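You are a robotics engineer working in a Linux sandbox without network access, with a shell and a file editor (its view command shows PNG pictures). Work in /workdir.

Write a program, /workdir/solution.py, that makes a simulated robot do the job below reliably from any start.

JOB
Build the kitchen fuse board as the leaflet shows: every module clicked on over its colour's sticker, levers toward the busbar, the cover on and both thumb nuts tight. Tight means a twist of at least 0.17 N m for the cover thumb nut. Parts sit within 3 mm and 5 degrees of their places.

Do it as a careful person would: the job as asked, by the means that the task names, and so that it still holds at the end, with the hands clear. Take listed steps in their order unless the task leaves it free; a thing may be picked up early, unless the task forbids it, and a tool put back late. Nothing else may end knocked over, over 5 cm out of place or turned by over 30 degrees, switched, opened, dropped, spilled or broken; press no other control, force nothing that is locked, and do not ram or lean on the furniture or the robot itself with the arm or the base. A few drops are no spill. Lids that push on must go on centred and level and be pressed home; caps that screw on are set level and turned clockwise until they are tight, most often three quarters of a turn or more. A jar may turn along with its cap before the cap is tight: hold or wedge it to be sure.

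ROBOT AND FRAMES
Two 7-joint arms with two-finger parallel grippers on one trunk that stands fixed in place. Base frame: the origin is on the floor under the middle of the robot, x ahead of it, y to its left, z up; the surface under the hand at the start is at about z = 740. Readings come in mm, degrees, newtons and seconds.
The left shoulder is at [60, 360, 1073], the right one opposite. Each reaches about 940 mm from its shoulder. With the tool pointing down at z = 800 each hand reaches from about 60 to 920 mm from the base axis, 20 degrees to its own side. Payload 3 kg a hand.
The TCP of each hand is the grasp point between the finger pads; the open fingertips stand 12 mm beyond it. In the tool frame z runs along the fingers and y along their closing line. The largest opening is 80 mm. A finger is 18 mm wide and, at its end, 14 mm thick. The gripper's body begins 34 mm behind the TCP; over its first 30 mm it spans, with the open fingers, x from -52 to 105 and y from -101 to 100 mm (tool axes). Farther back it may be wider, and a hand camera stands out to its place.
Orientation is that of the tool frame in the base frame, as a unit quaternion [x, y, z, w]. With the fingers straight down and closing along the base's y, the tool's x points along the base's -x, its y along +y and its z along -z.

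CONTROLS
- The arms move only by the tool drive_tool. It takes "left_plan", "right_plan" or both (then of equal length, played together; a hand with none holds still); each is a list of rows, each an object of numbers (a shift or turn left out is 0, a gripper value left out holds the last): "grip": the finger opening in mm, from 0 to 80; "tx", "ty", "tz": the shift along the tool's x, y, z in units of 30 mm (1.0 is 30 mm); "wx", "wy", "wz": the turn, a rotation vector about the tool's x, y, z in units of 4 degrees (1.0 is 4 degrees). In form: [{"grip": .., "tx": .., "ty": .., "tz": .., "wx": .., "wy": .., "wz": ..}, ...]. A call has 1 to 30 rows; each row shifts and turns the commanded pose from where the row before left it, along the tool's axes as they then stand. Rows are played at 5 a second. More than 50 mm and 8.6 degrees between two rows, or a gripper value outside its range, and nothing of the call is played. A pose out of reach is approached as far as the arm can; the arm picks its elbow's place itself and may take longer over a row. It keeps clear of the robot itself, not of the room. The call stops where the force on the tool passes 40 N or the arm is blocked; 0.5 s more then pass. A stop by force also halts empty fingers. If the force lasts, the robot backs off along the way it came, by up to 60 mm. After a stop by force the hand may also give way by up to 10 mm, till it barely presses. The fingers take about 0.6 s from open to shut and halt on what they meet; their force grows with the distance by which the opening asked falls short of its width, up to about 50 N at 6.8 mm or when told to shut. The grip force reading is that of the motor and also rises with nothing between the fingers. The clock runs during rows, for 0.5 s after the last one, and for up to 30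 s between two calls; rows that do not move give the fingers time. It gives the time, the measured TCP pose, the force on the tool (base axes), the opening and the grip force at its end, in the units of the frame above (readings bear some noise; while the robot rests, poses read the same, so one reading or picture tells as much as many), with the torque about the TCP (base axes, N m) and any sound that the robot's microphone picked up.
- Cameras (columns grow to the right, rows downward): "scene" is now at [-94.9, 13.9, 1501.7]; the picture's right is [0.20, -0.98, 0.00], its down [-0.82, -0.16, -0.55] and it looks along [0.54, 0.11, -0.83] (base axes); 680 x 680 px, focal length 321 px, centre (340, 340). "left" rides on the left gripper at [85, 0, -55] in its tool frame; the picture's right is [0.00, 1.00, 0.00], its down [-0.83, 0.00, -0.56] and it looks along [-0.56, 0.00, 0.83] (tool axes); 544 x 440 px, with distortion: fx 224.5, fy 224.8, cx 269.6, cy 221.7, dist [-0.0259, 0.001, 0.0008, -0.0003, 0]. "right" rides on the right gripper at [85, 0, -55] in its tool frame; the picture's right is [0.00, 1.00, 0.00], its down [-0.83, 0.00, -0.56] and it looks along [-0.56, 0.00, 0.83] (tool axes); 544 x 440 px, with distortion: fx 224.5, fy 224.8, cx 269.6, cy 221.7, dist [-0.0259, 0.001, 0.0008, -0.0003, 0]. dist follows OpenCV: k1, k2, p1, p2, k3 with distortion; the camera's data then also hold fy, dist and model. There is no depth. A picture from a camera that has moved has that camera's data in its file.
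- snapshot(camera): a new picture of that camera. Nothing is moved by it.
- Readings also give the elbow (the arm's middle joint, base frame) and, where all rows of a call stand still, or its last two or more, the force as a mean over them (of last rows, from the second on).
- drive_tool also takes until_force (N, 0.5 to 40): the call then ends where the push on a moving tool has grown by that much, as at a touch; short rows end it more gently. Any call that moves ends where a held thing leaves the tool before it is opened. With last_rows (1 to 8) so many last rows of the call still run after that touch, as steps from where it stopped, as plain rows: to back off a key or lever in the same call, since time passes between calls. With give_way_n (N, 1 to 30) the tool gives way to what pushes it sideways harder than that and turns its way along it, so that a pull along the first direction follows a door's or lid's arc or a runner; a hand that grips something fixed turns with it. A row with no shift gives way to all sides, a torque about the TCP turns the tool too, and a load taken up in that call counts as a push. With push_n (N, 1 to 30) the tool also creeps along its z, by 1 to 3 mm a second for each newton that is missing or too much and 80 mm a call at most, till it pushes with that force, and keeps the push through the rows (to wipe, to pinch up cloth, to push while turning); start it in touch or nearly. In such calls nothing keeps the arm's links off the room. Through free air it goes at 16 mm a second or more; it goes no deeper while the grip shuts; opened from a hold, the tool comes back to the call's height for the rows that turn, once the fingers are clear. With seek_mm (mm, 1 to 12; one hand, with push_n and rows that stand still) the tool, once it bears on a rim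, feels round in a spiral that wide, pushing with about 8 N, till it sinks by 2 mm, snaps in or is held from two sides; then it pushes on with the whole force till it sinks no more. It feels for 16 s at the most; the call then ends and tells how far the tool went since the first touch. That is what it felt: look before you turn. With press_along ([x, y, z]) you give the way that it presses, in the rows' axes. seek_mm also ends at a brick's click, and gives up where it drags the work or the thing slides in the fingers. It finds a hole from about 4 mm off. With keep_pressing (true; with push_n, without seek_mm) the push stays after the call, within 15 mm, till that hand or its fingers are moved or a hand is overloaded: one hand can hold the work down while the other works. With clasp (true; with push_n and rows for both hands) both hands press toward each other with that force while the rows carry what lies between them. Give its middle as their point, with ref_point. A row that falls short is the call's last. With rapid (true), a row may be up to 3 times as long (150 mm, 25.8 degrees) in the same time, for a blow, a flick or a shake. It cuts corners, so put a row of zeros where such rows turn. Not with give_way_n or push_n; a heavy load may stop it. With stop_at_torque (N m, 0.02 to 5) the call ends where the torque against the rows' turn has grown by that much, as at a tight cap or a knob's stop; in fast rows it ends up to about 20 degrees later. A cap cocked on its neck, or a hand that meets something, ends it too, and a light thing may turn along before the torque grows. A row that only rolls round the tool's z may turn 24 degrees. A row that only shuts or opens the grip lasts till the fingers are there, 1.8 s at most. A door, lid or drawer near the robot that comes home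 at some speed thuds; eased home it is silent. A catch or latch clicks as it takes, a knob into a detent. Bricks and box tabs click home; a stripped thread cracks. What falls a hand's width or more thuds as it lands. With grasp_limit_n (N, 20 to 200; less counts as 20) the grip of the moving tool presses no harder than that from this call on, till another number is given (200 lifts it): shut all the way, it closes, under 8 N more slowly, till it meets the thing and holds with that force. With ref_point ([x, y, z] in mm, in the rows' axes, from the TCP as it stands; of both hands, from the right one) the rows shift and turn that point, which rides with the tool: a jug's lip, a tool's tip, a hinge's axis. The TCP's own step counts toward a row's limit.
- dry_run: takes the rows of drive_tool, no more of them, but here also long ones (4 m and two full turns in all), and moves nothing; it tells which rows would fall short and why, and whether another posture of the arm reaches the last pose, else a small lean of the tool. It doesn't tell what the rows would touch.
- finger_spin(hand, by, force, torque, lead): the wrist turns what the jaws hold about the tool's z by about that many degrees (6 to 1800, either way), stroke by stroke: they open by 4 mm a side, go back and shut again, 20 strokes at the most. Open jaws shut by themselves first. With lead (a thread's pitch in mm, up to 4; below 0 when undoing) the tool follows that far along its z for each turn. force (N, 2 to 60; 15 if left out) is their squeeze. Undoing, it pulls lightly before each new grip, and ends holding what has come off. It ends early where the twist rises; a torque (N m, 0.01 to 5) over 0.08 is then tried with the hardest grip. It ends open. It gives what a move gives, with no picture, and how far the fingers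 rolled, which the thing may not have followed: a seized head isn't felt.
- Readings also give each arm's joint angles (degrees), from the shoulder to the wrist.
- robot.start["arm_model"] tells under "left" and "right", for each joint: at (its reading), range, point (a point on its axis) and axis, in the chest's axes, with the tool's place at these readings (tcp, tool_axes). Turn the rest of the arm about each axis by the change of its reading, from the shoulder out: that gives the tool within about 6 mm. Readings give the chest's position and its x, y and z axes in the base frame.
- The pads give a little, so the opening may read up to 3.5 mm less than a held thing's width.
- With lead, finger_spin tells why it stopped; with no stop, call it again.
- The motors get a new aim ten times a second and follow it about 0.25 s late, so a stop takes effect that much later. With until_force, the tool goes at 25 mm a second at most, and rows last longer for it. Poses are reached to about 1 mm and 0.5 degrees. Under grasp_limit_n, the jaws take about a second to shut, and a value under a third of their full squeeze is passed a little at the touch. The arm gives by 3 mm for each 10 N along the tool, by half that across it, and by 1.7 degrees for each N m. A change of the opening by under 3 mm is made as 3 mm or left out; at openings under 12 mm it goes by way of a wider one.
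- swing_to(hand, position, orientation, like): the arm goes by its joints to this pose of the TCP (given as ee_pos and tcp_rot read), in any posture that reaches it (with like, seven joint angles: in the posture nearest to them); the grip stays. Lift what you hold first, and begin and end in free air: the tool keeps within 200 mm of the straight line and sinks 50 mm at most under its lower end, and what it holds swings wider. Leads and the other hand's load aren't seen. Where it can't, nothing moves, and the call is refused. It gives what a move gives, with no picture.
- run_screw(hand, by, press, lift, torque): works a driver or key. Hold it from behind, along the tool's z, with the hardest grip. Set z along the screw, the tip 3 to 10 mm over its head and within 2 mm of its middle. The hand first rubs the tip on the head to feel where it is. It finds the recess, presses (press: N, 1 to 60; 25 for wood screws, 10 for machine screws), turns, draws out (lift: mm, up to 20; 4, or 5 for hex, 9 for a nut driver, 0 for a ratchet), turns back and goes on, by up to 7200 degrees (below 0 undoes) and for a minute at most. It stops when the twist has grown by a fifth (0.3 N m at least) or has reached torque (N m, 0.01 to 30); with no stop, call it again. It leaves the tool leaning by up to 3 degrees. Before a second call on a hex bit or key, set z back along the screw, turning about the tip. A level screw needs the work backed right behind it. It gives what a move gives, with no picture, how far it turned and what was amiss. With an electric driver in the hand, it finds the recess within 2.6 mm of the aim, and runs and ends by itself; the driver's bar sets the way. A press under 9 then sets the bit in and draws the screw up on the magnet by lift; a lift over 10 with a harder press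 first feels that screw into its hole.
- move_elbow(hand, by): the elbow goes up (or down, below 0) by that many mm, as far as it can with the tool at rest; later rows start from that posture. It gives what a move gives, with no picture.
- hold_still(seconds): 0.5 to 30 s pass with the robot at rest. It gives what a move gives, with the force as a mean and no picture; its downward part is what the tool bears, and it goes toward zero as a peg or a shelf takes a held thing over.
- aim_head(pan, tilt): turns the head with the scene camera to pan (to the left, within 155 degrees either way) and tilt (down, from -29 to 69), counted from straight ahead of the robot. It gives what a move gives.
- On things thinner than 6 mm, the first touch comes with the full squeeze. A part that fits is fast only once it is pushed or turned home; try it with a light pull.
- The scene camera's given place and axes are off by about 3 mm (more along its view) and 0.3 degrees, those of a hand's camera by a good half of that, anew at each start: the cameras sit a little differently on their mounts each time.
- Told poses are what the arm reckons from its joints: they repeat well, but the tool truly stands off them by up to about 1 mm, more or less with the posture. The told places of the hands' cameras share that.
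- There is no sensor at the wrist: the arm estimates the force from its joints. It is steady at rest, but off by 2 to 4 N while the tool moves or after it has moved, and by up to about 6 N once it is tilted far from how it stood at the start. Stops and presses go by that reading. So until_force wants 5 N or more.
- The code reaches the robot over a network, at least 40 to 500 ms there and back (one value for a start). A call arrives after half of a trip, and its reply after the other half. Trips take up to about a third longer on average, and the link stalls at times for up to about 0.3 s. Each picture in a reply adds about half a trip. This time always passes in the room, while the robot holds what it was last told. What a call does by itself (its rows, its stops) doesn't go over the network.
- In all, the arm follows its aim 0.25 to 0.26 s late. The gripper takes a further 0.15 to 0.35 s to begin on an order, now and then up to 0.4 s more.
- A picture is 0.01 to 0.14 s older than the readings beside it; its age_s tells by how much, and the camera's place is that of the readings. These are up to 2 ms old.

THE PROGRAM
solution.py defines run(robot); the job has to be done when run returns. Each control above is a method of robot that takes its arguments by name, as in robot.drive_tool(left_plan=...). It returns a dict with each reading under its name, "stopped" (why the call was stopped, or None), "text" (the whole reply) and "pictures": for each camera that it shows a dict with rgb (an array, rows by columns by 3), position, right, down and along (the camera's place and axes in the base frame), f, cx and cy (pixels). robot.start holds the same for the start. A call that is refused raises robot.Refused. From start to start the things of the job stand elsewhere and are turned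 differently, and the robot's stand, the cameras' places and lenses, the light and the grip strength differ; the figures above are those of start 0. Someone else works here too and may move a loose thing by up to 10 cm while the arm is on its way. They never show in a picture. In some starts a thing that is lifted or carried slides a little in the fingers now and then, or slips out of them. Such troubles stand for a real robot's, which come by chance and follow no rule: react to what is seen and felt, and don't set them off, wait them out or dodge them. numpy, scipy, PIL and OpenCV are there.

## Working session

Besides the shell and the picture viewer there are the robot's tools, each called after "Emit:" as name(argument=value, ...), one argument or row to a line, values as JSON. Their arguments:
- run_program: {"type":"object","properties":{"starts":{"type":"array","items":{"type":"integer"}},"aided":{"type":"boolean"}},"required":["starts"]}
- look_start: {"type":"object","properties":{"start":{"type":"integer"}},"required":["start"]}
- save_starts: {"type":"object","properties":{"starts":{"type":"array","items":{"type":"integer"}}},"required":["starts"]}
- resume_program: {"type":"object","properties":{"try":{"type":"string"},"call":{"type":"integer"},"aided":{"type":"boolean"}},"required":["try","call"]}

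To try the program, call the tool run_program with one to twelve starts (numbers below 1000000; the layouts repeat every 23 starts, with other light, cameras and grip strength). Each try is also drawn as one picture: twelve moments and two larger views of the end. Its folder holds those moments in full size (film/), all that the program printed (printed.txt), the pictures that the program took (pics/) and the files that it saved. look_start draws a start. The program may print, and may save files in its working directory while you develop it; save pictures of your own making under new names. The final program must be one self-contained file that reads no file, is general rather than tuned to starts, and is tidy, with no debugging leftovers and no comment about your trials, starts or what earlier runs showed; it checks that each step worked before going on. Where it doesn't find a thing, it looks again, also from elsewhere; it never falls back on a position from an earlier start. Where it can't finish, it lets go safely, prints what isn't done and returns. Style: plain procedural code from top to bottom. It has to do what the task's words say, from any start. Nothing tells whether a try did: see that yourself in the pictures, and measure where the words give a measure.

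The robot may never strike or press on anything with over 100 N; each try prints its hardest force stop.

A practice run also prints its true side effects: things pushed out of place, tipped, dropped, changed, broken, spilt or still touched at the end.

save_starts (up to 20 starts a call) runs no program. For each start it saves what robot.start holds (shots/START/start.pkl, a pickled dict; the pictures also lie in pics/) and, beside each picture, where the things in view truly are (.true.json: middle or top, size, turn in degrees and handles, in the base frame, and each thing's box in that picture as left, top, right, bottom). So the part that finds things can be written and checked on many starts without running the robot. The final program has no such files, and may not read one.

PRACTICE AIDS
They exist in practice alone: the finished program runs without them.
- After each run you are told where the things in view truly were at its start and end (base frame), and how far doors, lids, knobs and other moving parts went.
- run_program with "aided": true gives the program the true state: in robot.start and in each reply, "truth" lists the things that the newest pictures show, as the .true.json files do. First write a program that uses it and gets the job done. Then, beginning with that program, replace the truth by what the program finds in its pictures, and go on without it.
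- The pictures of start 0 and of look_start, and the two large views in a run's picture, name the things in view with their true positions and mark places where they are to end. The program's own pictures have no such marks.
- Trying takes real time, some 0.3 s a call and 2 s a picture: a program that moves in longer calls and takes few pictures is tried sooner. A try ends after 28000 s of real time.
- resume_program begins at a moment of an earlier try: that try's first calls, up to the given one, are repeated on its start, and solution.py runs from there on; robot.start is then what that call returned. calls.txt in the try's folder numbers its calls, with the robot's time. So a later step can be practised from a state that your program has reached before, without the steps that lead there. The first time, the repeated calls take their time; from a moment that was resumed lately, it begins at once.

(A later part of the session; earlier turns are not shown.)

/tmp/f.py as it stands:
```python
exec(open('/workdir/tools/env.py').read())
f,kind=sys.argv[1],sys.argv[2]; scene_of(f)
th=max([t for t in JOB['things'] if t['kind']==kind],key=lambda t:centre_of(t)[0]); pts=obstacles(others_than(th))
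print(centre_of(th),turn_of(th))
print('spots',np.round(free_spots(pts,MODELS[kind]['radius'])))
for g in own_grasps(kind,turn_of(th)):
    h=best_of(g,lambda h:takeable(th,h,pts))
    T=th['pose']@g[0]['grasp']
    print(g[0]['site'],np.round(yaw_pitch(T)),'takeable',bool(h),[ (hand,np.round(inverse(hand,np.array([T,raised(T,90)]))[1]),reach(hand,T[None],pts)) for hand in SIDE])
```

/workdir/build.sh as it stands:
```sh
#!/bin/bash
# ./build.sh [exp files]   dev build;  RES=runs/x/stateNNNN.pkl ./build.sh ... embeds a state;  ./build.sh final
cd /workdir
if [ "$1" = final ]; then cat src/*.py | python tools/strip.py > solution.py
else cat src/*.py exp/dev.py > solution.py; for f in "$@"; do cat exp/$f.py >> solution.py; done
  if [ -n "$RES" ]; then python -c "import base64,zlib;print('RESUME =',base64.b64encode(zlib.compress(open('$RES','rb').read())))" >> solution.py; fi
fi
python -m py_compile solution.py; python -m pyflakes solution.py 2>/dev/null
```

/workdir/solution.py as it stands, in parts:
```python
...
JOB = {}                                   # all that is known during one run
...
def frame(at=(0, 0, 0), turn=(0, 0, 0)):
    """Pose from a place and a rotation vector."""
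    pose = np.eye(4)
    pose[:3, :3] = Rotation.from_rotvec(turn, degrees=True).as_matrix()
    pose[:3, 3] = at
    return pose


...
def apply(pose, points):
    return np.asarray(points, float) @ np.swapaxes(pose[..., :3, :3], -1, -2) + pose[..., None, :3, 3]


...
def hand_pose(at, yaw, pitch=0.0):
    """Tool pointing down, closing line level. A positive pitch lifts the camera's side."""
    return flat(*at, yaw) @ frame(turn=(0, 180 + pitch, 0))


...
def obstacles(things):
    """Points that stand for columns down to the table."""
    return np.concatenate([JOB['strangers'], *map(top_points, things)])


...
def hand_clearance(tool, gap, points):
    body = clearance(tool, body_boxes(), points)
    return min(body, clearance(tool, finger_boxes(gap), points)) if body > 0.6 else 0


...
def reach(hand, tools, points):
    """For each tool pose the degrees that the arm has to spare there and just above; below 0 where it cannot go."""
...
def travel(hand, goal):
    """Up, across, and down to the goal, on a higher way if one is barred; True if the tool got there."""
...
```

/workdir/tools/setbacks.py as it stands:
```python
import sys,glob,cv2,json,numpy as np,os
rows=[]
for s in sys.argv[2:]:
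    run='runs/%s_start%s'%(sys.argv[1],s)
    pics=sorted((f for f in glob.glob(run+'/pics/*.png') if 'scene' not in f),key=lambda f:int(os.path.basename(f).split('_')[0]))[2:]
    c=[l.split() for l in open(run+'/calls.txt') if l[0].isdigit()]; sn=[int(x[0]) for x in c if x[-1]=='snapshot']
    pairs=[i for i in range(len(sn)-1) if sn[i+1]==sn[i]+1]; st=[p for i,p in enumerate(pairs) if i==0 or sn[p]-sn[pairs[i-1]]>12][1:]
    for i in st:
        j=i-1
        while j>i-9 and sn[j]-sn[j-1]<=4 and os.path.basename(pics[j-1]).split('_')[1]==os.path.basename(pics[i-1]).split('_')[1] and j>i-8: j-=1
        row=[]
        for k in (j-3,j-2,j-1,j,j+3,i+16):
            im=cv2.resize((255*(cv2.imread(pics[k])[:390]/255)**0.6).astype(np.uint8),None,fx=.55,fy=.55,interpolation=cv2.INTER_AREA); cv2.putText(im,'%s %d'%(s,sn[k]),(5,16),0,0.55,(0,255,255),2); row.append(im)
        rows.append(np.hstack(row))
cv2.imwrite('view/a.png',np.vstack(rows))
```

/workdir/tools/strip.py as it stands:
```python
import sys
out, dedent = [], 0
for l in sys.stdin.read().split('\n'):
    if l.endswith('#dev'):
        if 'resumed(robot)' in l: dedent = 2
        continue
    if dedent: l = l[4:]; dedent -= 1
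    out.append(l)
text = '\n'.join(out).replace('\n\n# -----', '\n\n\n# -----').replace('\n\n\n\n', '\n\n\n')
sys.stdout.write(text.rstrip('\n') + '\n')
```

View /workdir/view/a.png

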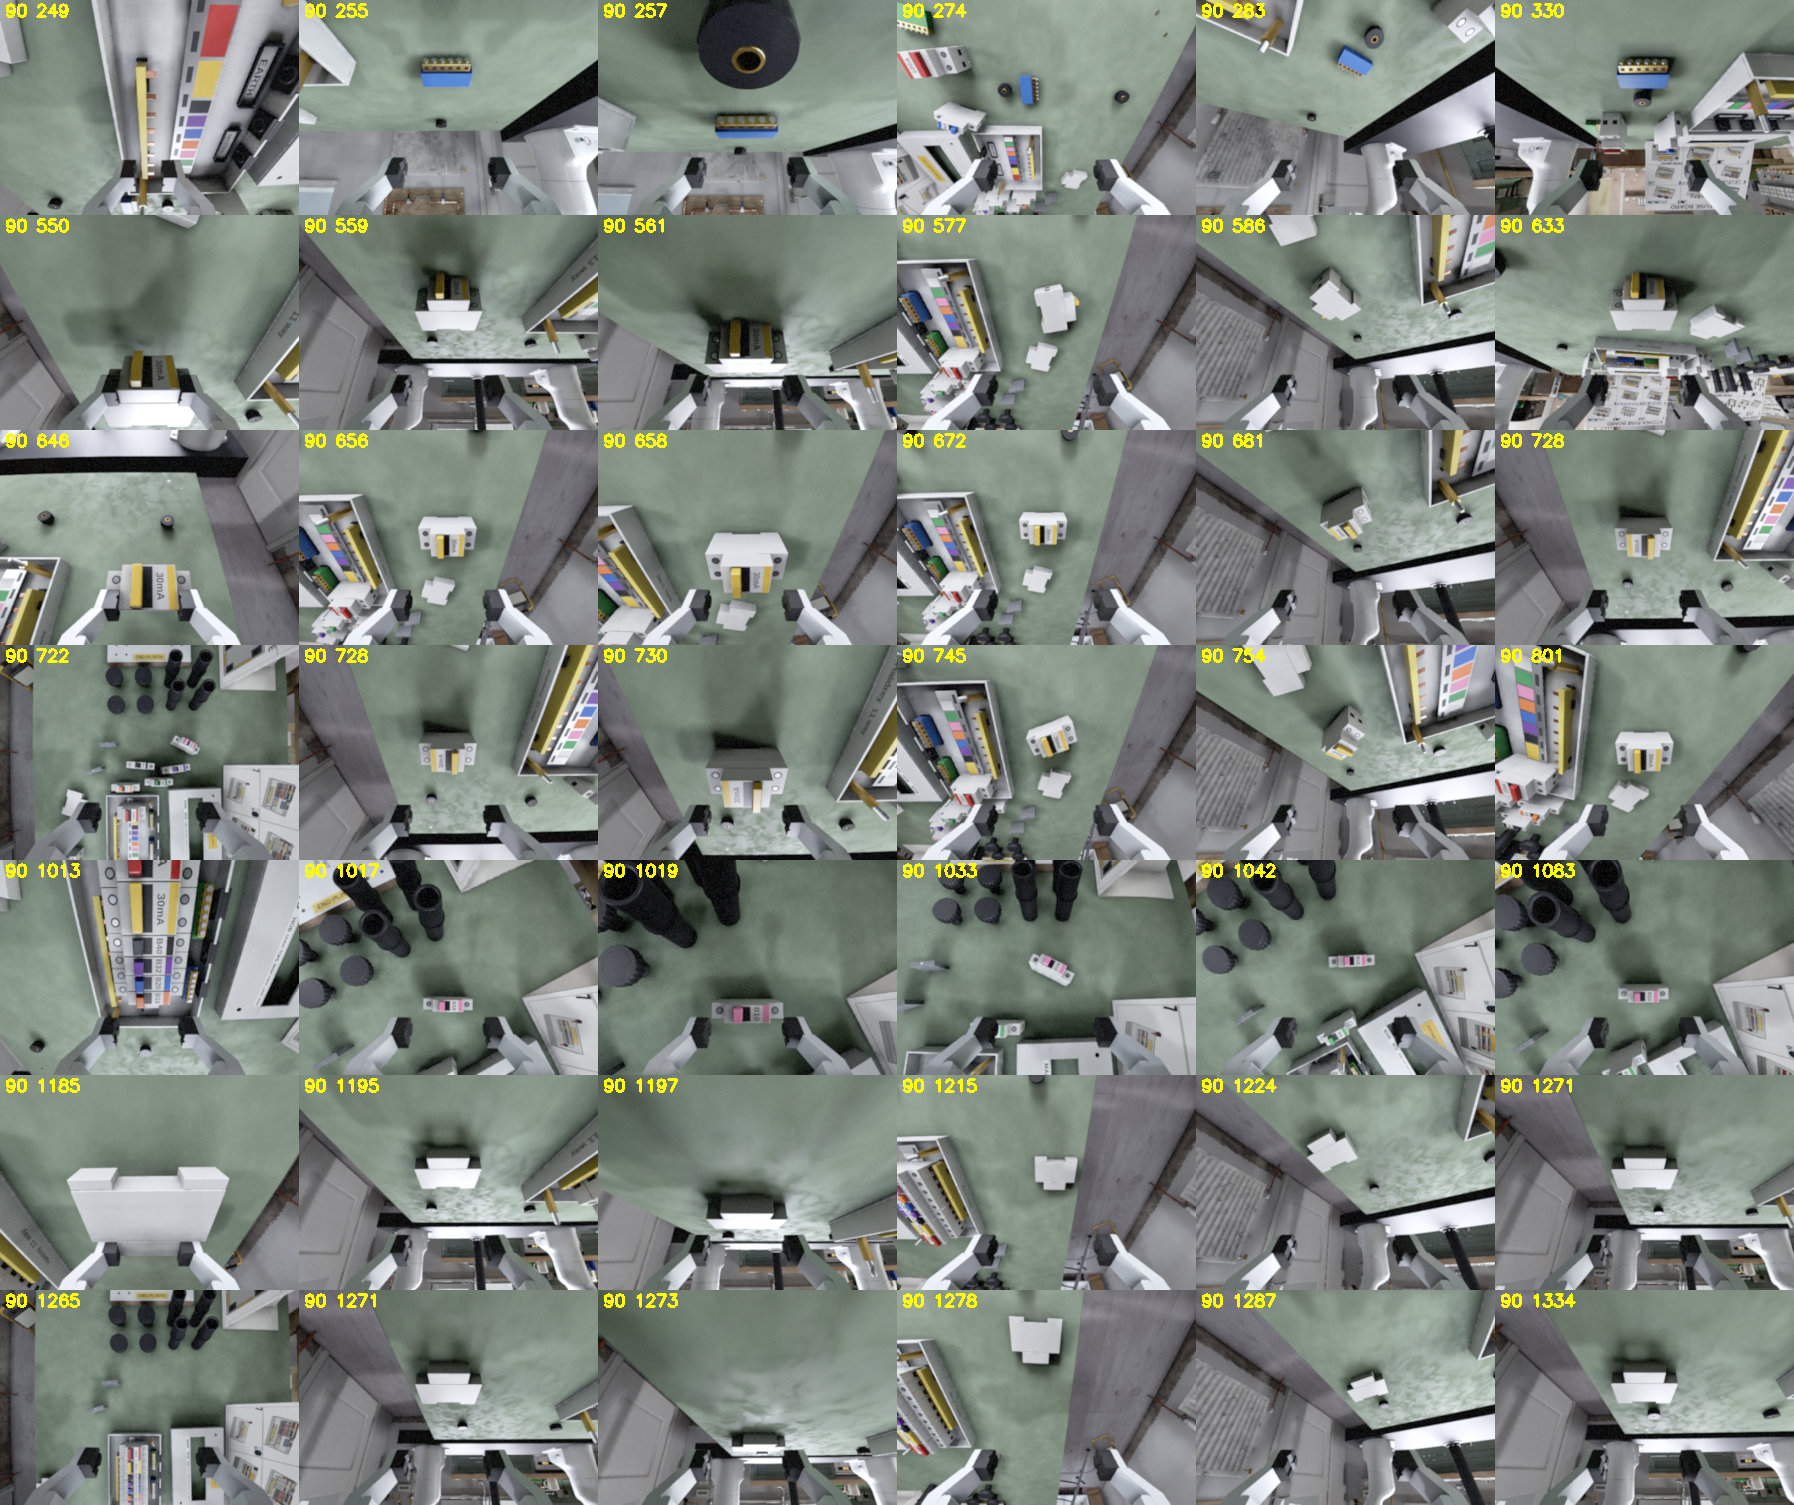

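```bash
cd /workdir; python tools/setbacks.py 042 91 89; sed -n '561,578p;658,673p;1019,1034p' runs/042_start90/calls.txt | awk '{printf "%s %.1f %s | ",$1,$2-p,substr($4,1,5); p=$2}'; head -3 runs/042_start90/calls.txt
```

```text
561 765.7 snaps | 562 1.1 drive | 563 0.8 drive | 564 1.1 drive | 565 1.0 drive | 566 1.1 drive | 567 0.8 drive | 568 1.8 drive | 569 1.1 drive | 570 4.0 swing | 571 0.8 drive | 572 1.4 drive | 573 0.7 drive | 574 1.4 drive | 575 2.4 swing | 576 0.7 drive | 577 0.1 snaps | 578 2.8 swing | 658 121.7 snaps | 659 1.1 drive | 660 1.2 drive | 661 0.9 drive | 662 1.2 drive | 663 0.7 drive | 664 1.7 drive | 665 1.5 drive | 666 0.5 drive | 667 1.4 drive | 668 0.8 drive | 669 1.3 drive | 670 1.0 swing | 671 0.8 drive | 672 0.1 snaps | 673 2.7 swing | 1019 441.1 snaps | 1020 1.0 drive | 1021 1.2 drive | 1022 1.3 drive | 1023 1.0 drive | 1024 0.8 drive | 1025 1.6 drive | 1026 1.3 drive | 1027 0.8 drive | 1028 1.3 drive | 1029 0.8 drive | 1030 1.3 drive | 1031 1.8 swing | 1032 0.8 drive | 1033 0.0 snaps | 1034 3.2 swing | 1 1.3 s drive_tool
2 2.0 s drive_tool
3 4.2 s drive_tool
```

View /workdir/view/a.png

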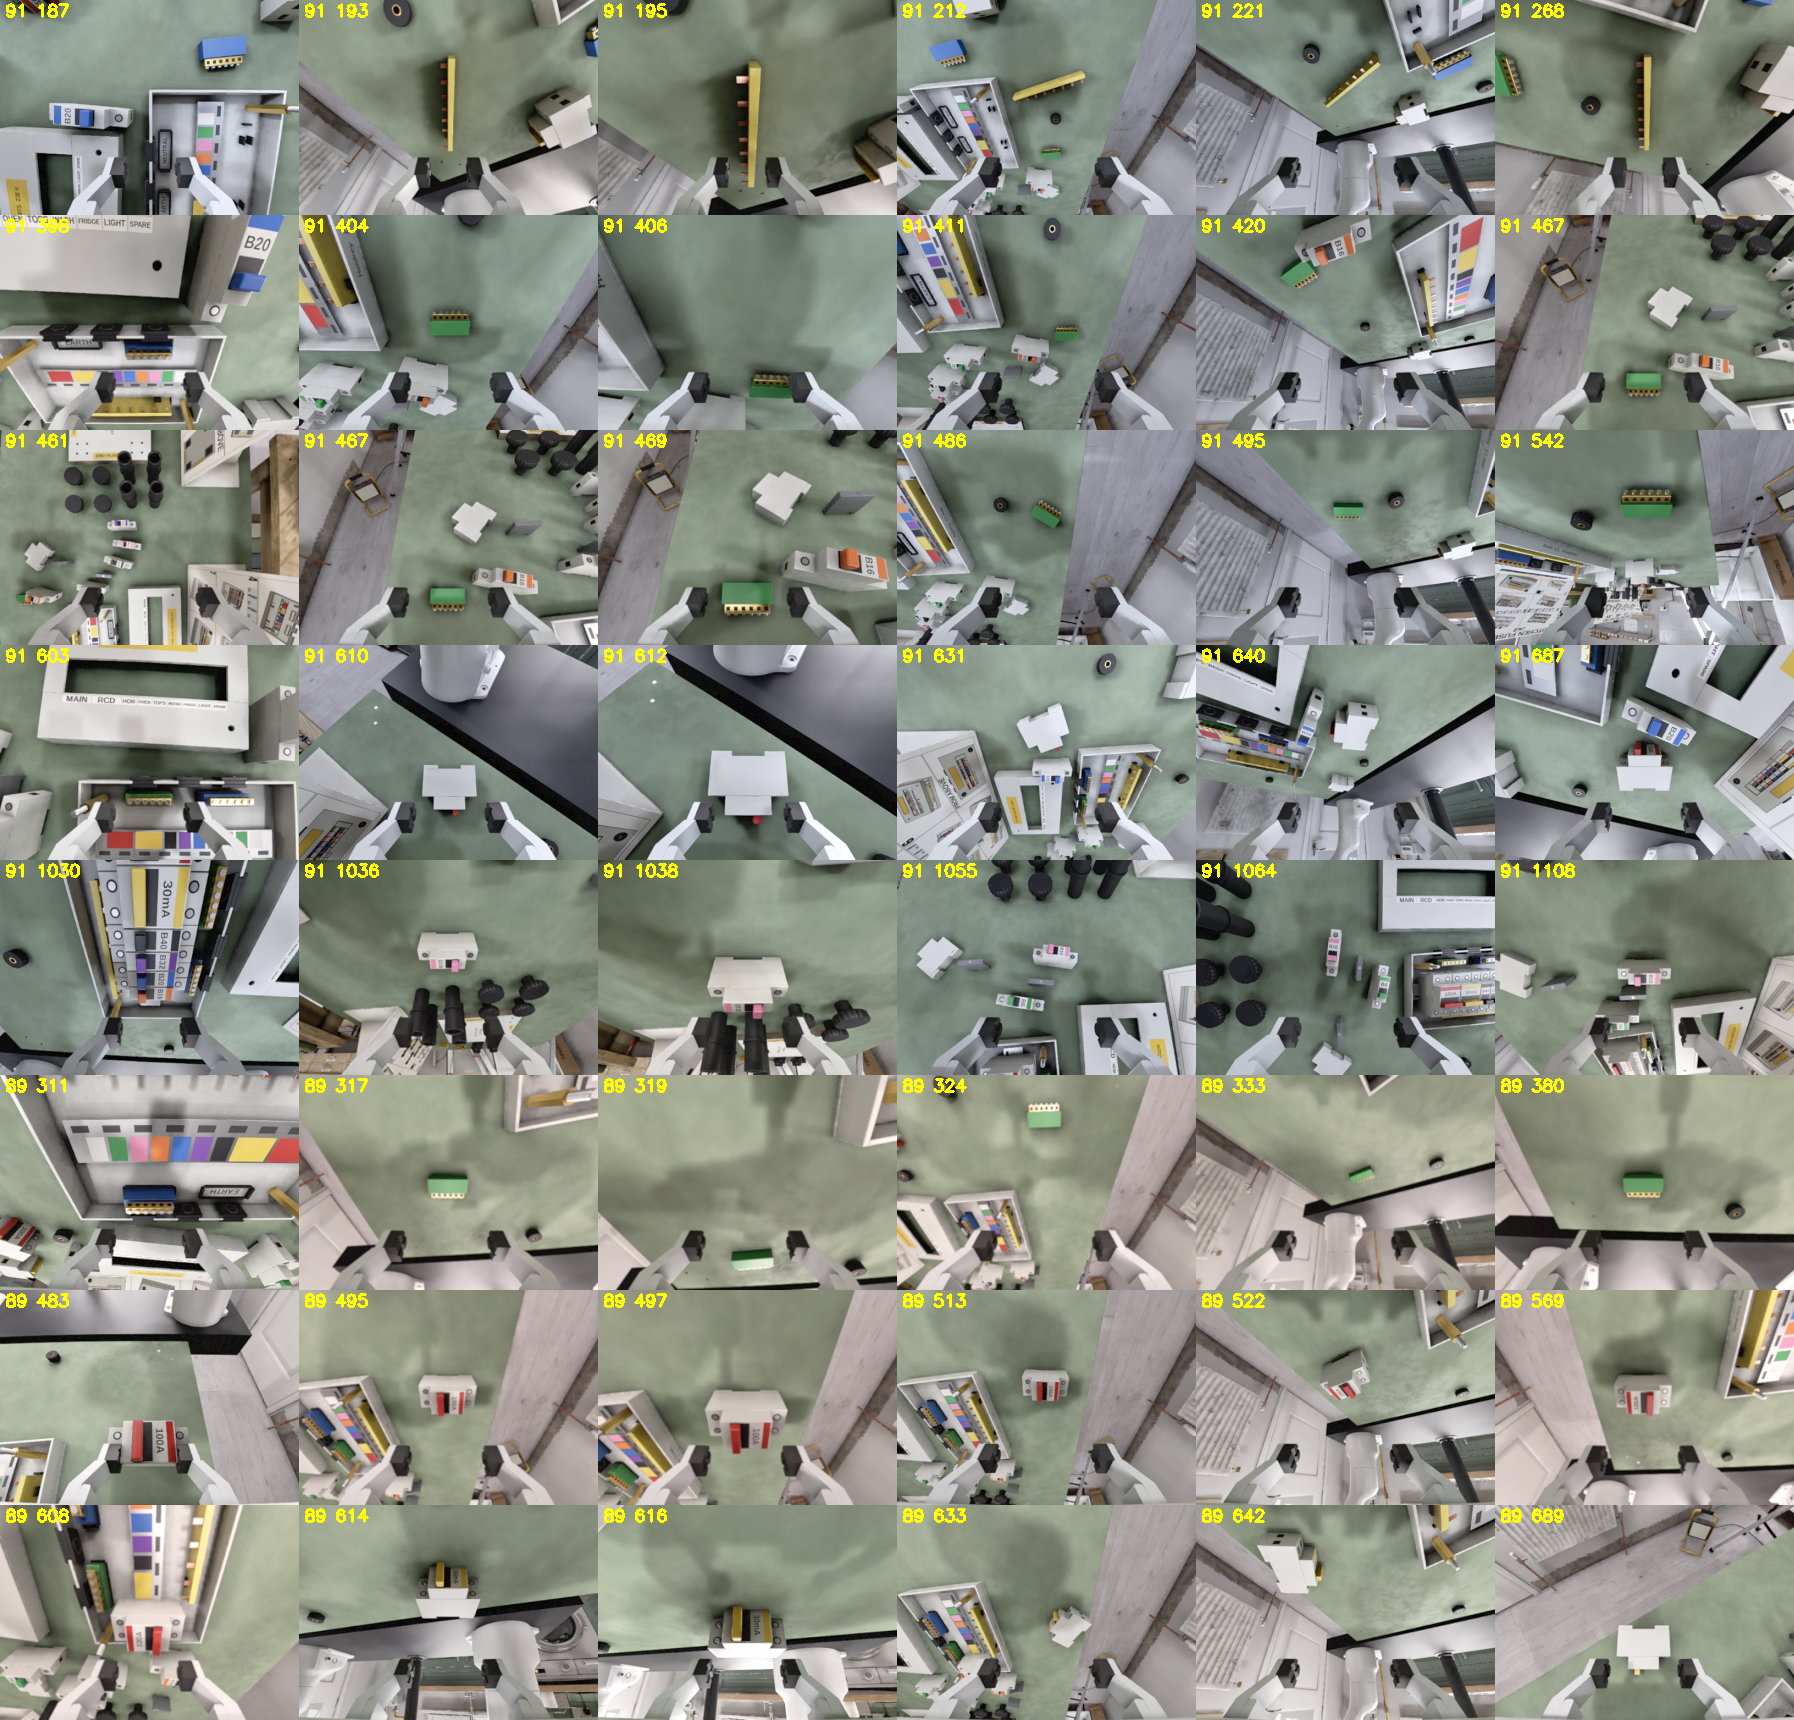

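```bash
cd /workdir; f=$(ls shots/*/pics/*scene.true.json | head -1); head -c 700 $f; echo; cp solution.py final_042.py; cat > exp/e30.py <<'E'

plain_install = install
def install(kind, seats):
    if kind == 'cover':
        audit()
    return plain_install(kind, seats)
def audit():
    hand, case, seen = JOB['hand'], JOB['case']['pose'], {}
    points = obstacles(JOB['things'])
    for x in (-115, 115):
        centre = apply(case, [(x, 0, 250)])[0]
        tools = np.array([hand_pose(centre, yaw, 30) @ frame((-85, 0, 55)) for yaw in range(0, 360, 30)])
        tools = np.array([t for t in tools if hand_clearance(t, 80, points) >= 12])
        spare = reach(hand, tools, points)
        if spare.max() > 0 and travel(hand, tools[spare.argmax()]):
            reply = JOB['robot'].snapshot(camera=hand); JOB['calls'] += 1
            cv2.imwrite('audit%d.png' % x, reply['pictures'][hand]['rgb'][..., ::-1])
            seen[x] = reply.get('truth')
    pickle.dump((case, seen), open('audit.pkl', 'wb'))
E
./build.sh e30; tail -5 solution.py
```

```text
{"time_s": 0.0, "things": [{"name": "fuse board case", "centre": [552.0, 125.0, 776.0], "size": [250.0, 160.0, 72.0], "yaw": 177.0, "tilt": 0, "foot_top_z": [740.0, 812.0], "box": [307, 260, 379, 337]}, {"name": "cable entry grommet", "centre": [640.0, 247.0, 751.0], "size": [30.0, 12.0, 23.0], "yaw": 120.0, "tilt": 0, "foot_top_z": [740.0, 763.0], "box": [308, 266, 319, 275]}, {"name": "cable entry grommet", "centre": [599.0, 337.0, 751.0], "size": [30.0, 12.0, 23.0], "yaw": 61.0, "tilt": 0, "foot_top_z": [740.0, 763.0], "box": [278, 271, 288, 282]}, {"name": "cable entry grommet", "centre": [307.0, 60.0, 751.0], "size": [30.0, 12.0, 23.0], "yaw": 79.0, "tilt": 0, "foot_top_z": [740.0, 763.
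        if spare.max() > 0 and travel(hand, tools[spare.argmax()]):
            reply = JOB['robot'].snapshot(camera=hand); JOB['calls'] += 1
            cv2.imwrite('audit%d.png' % x, reply['pictures'][hand]['rgb'][..., ::-1])
            seen[x] = reply.get('truth')
    pickle.dump((case, seen), open('audit.pkl', 'wb'))
```

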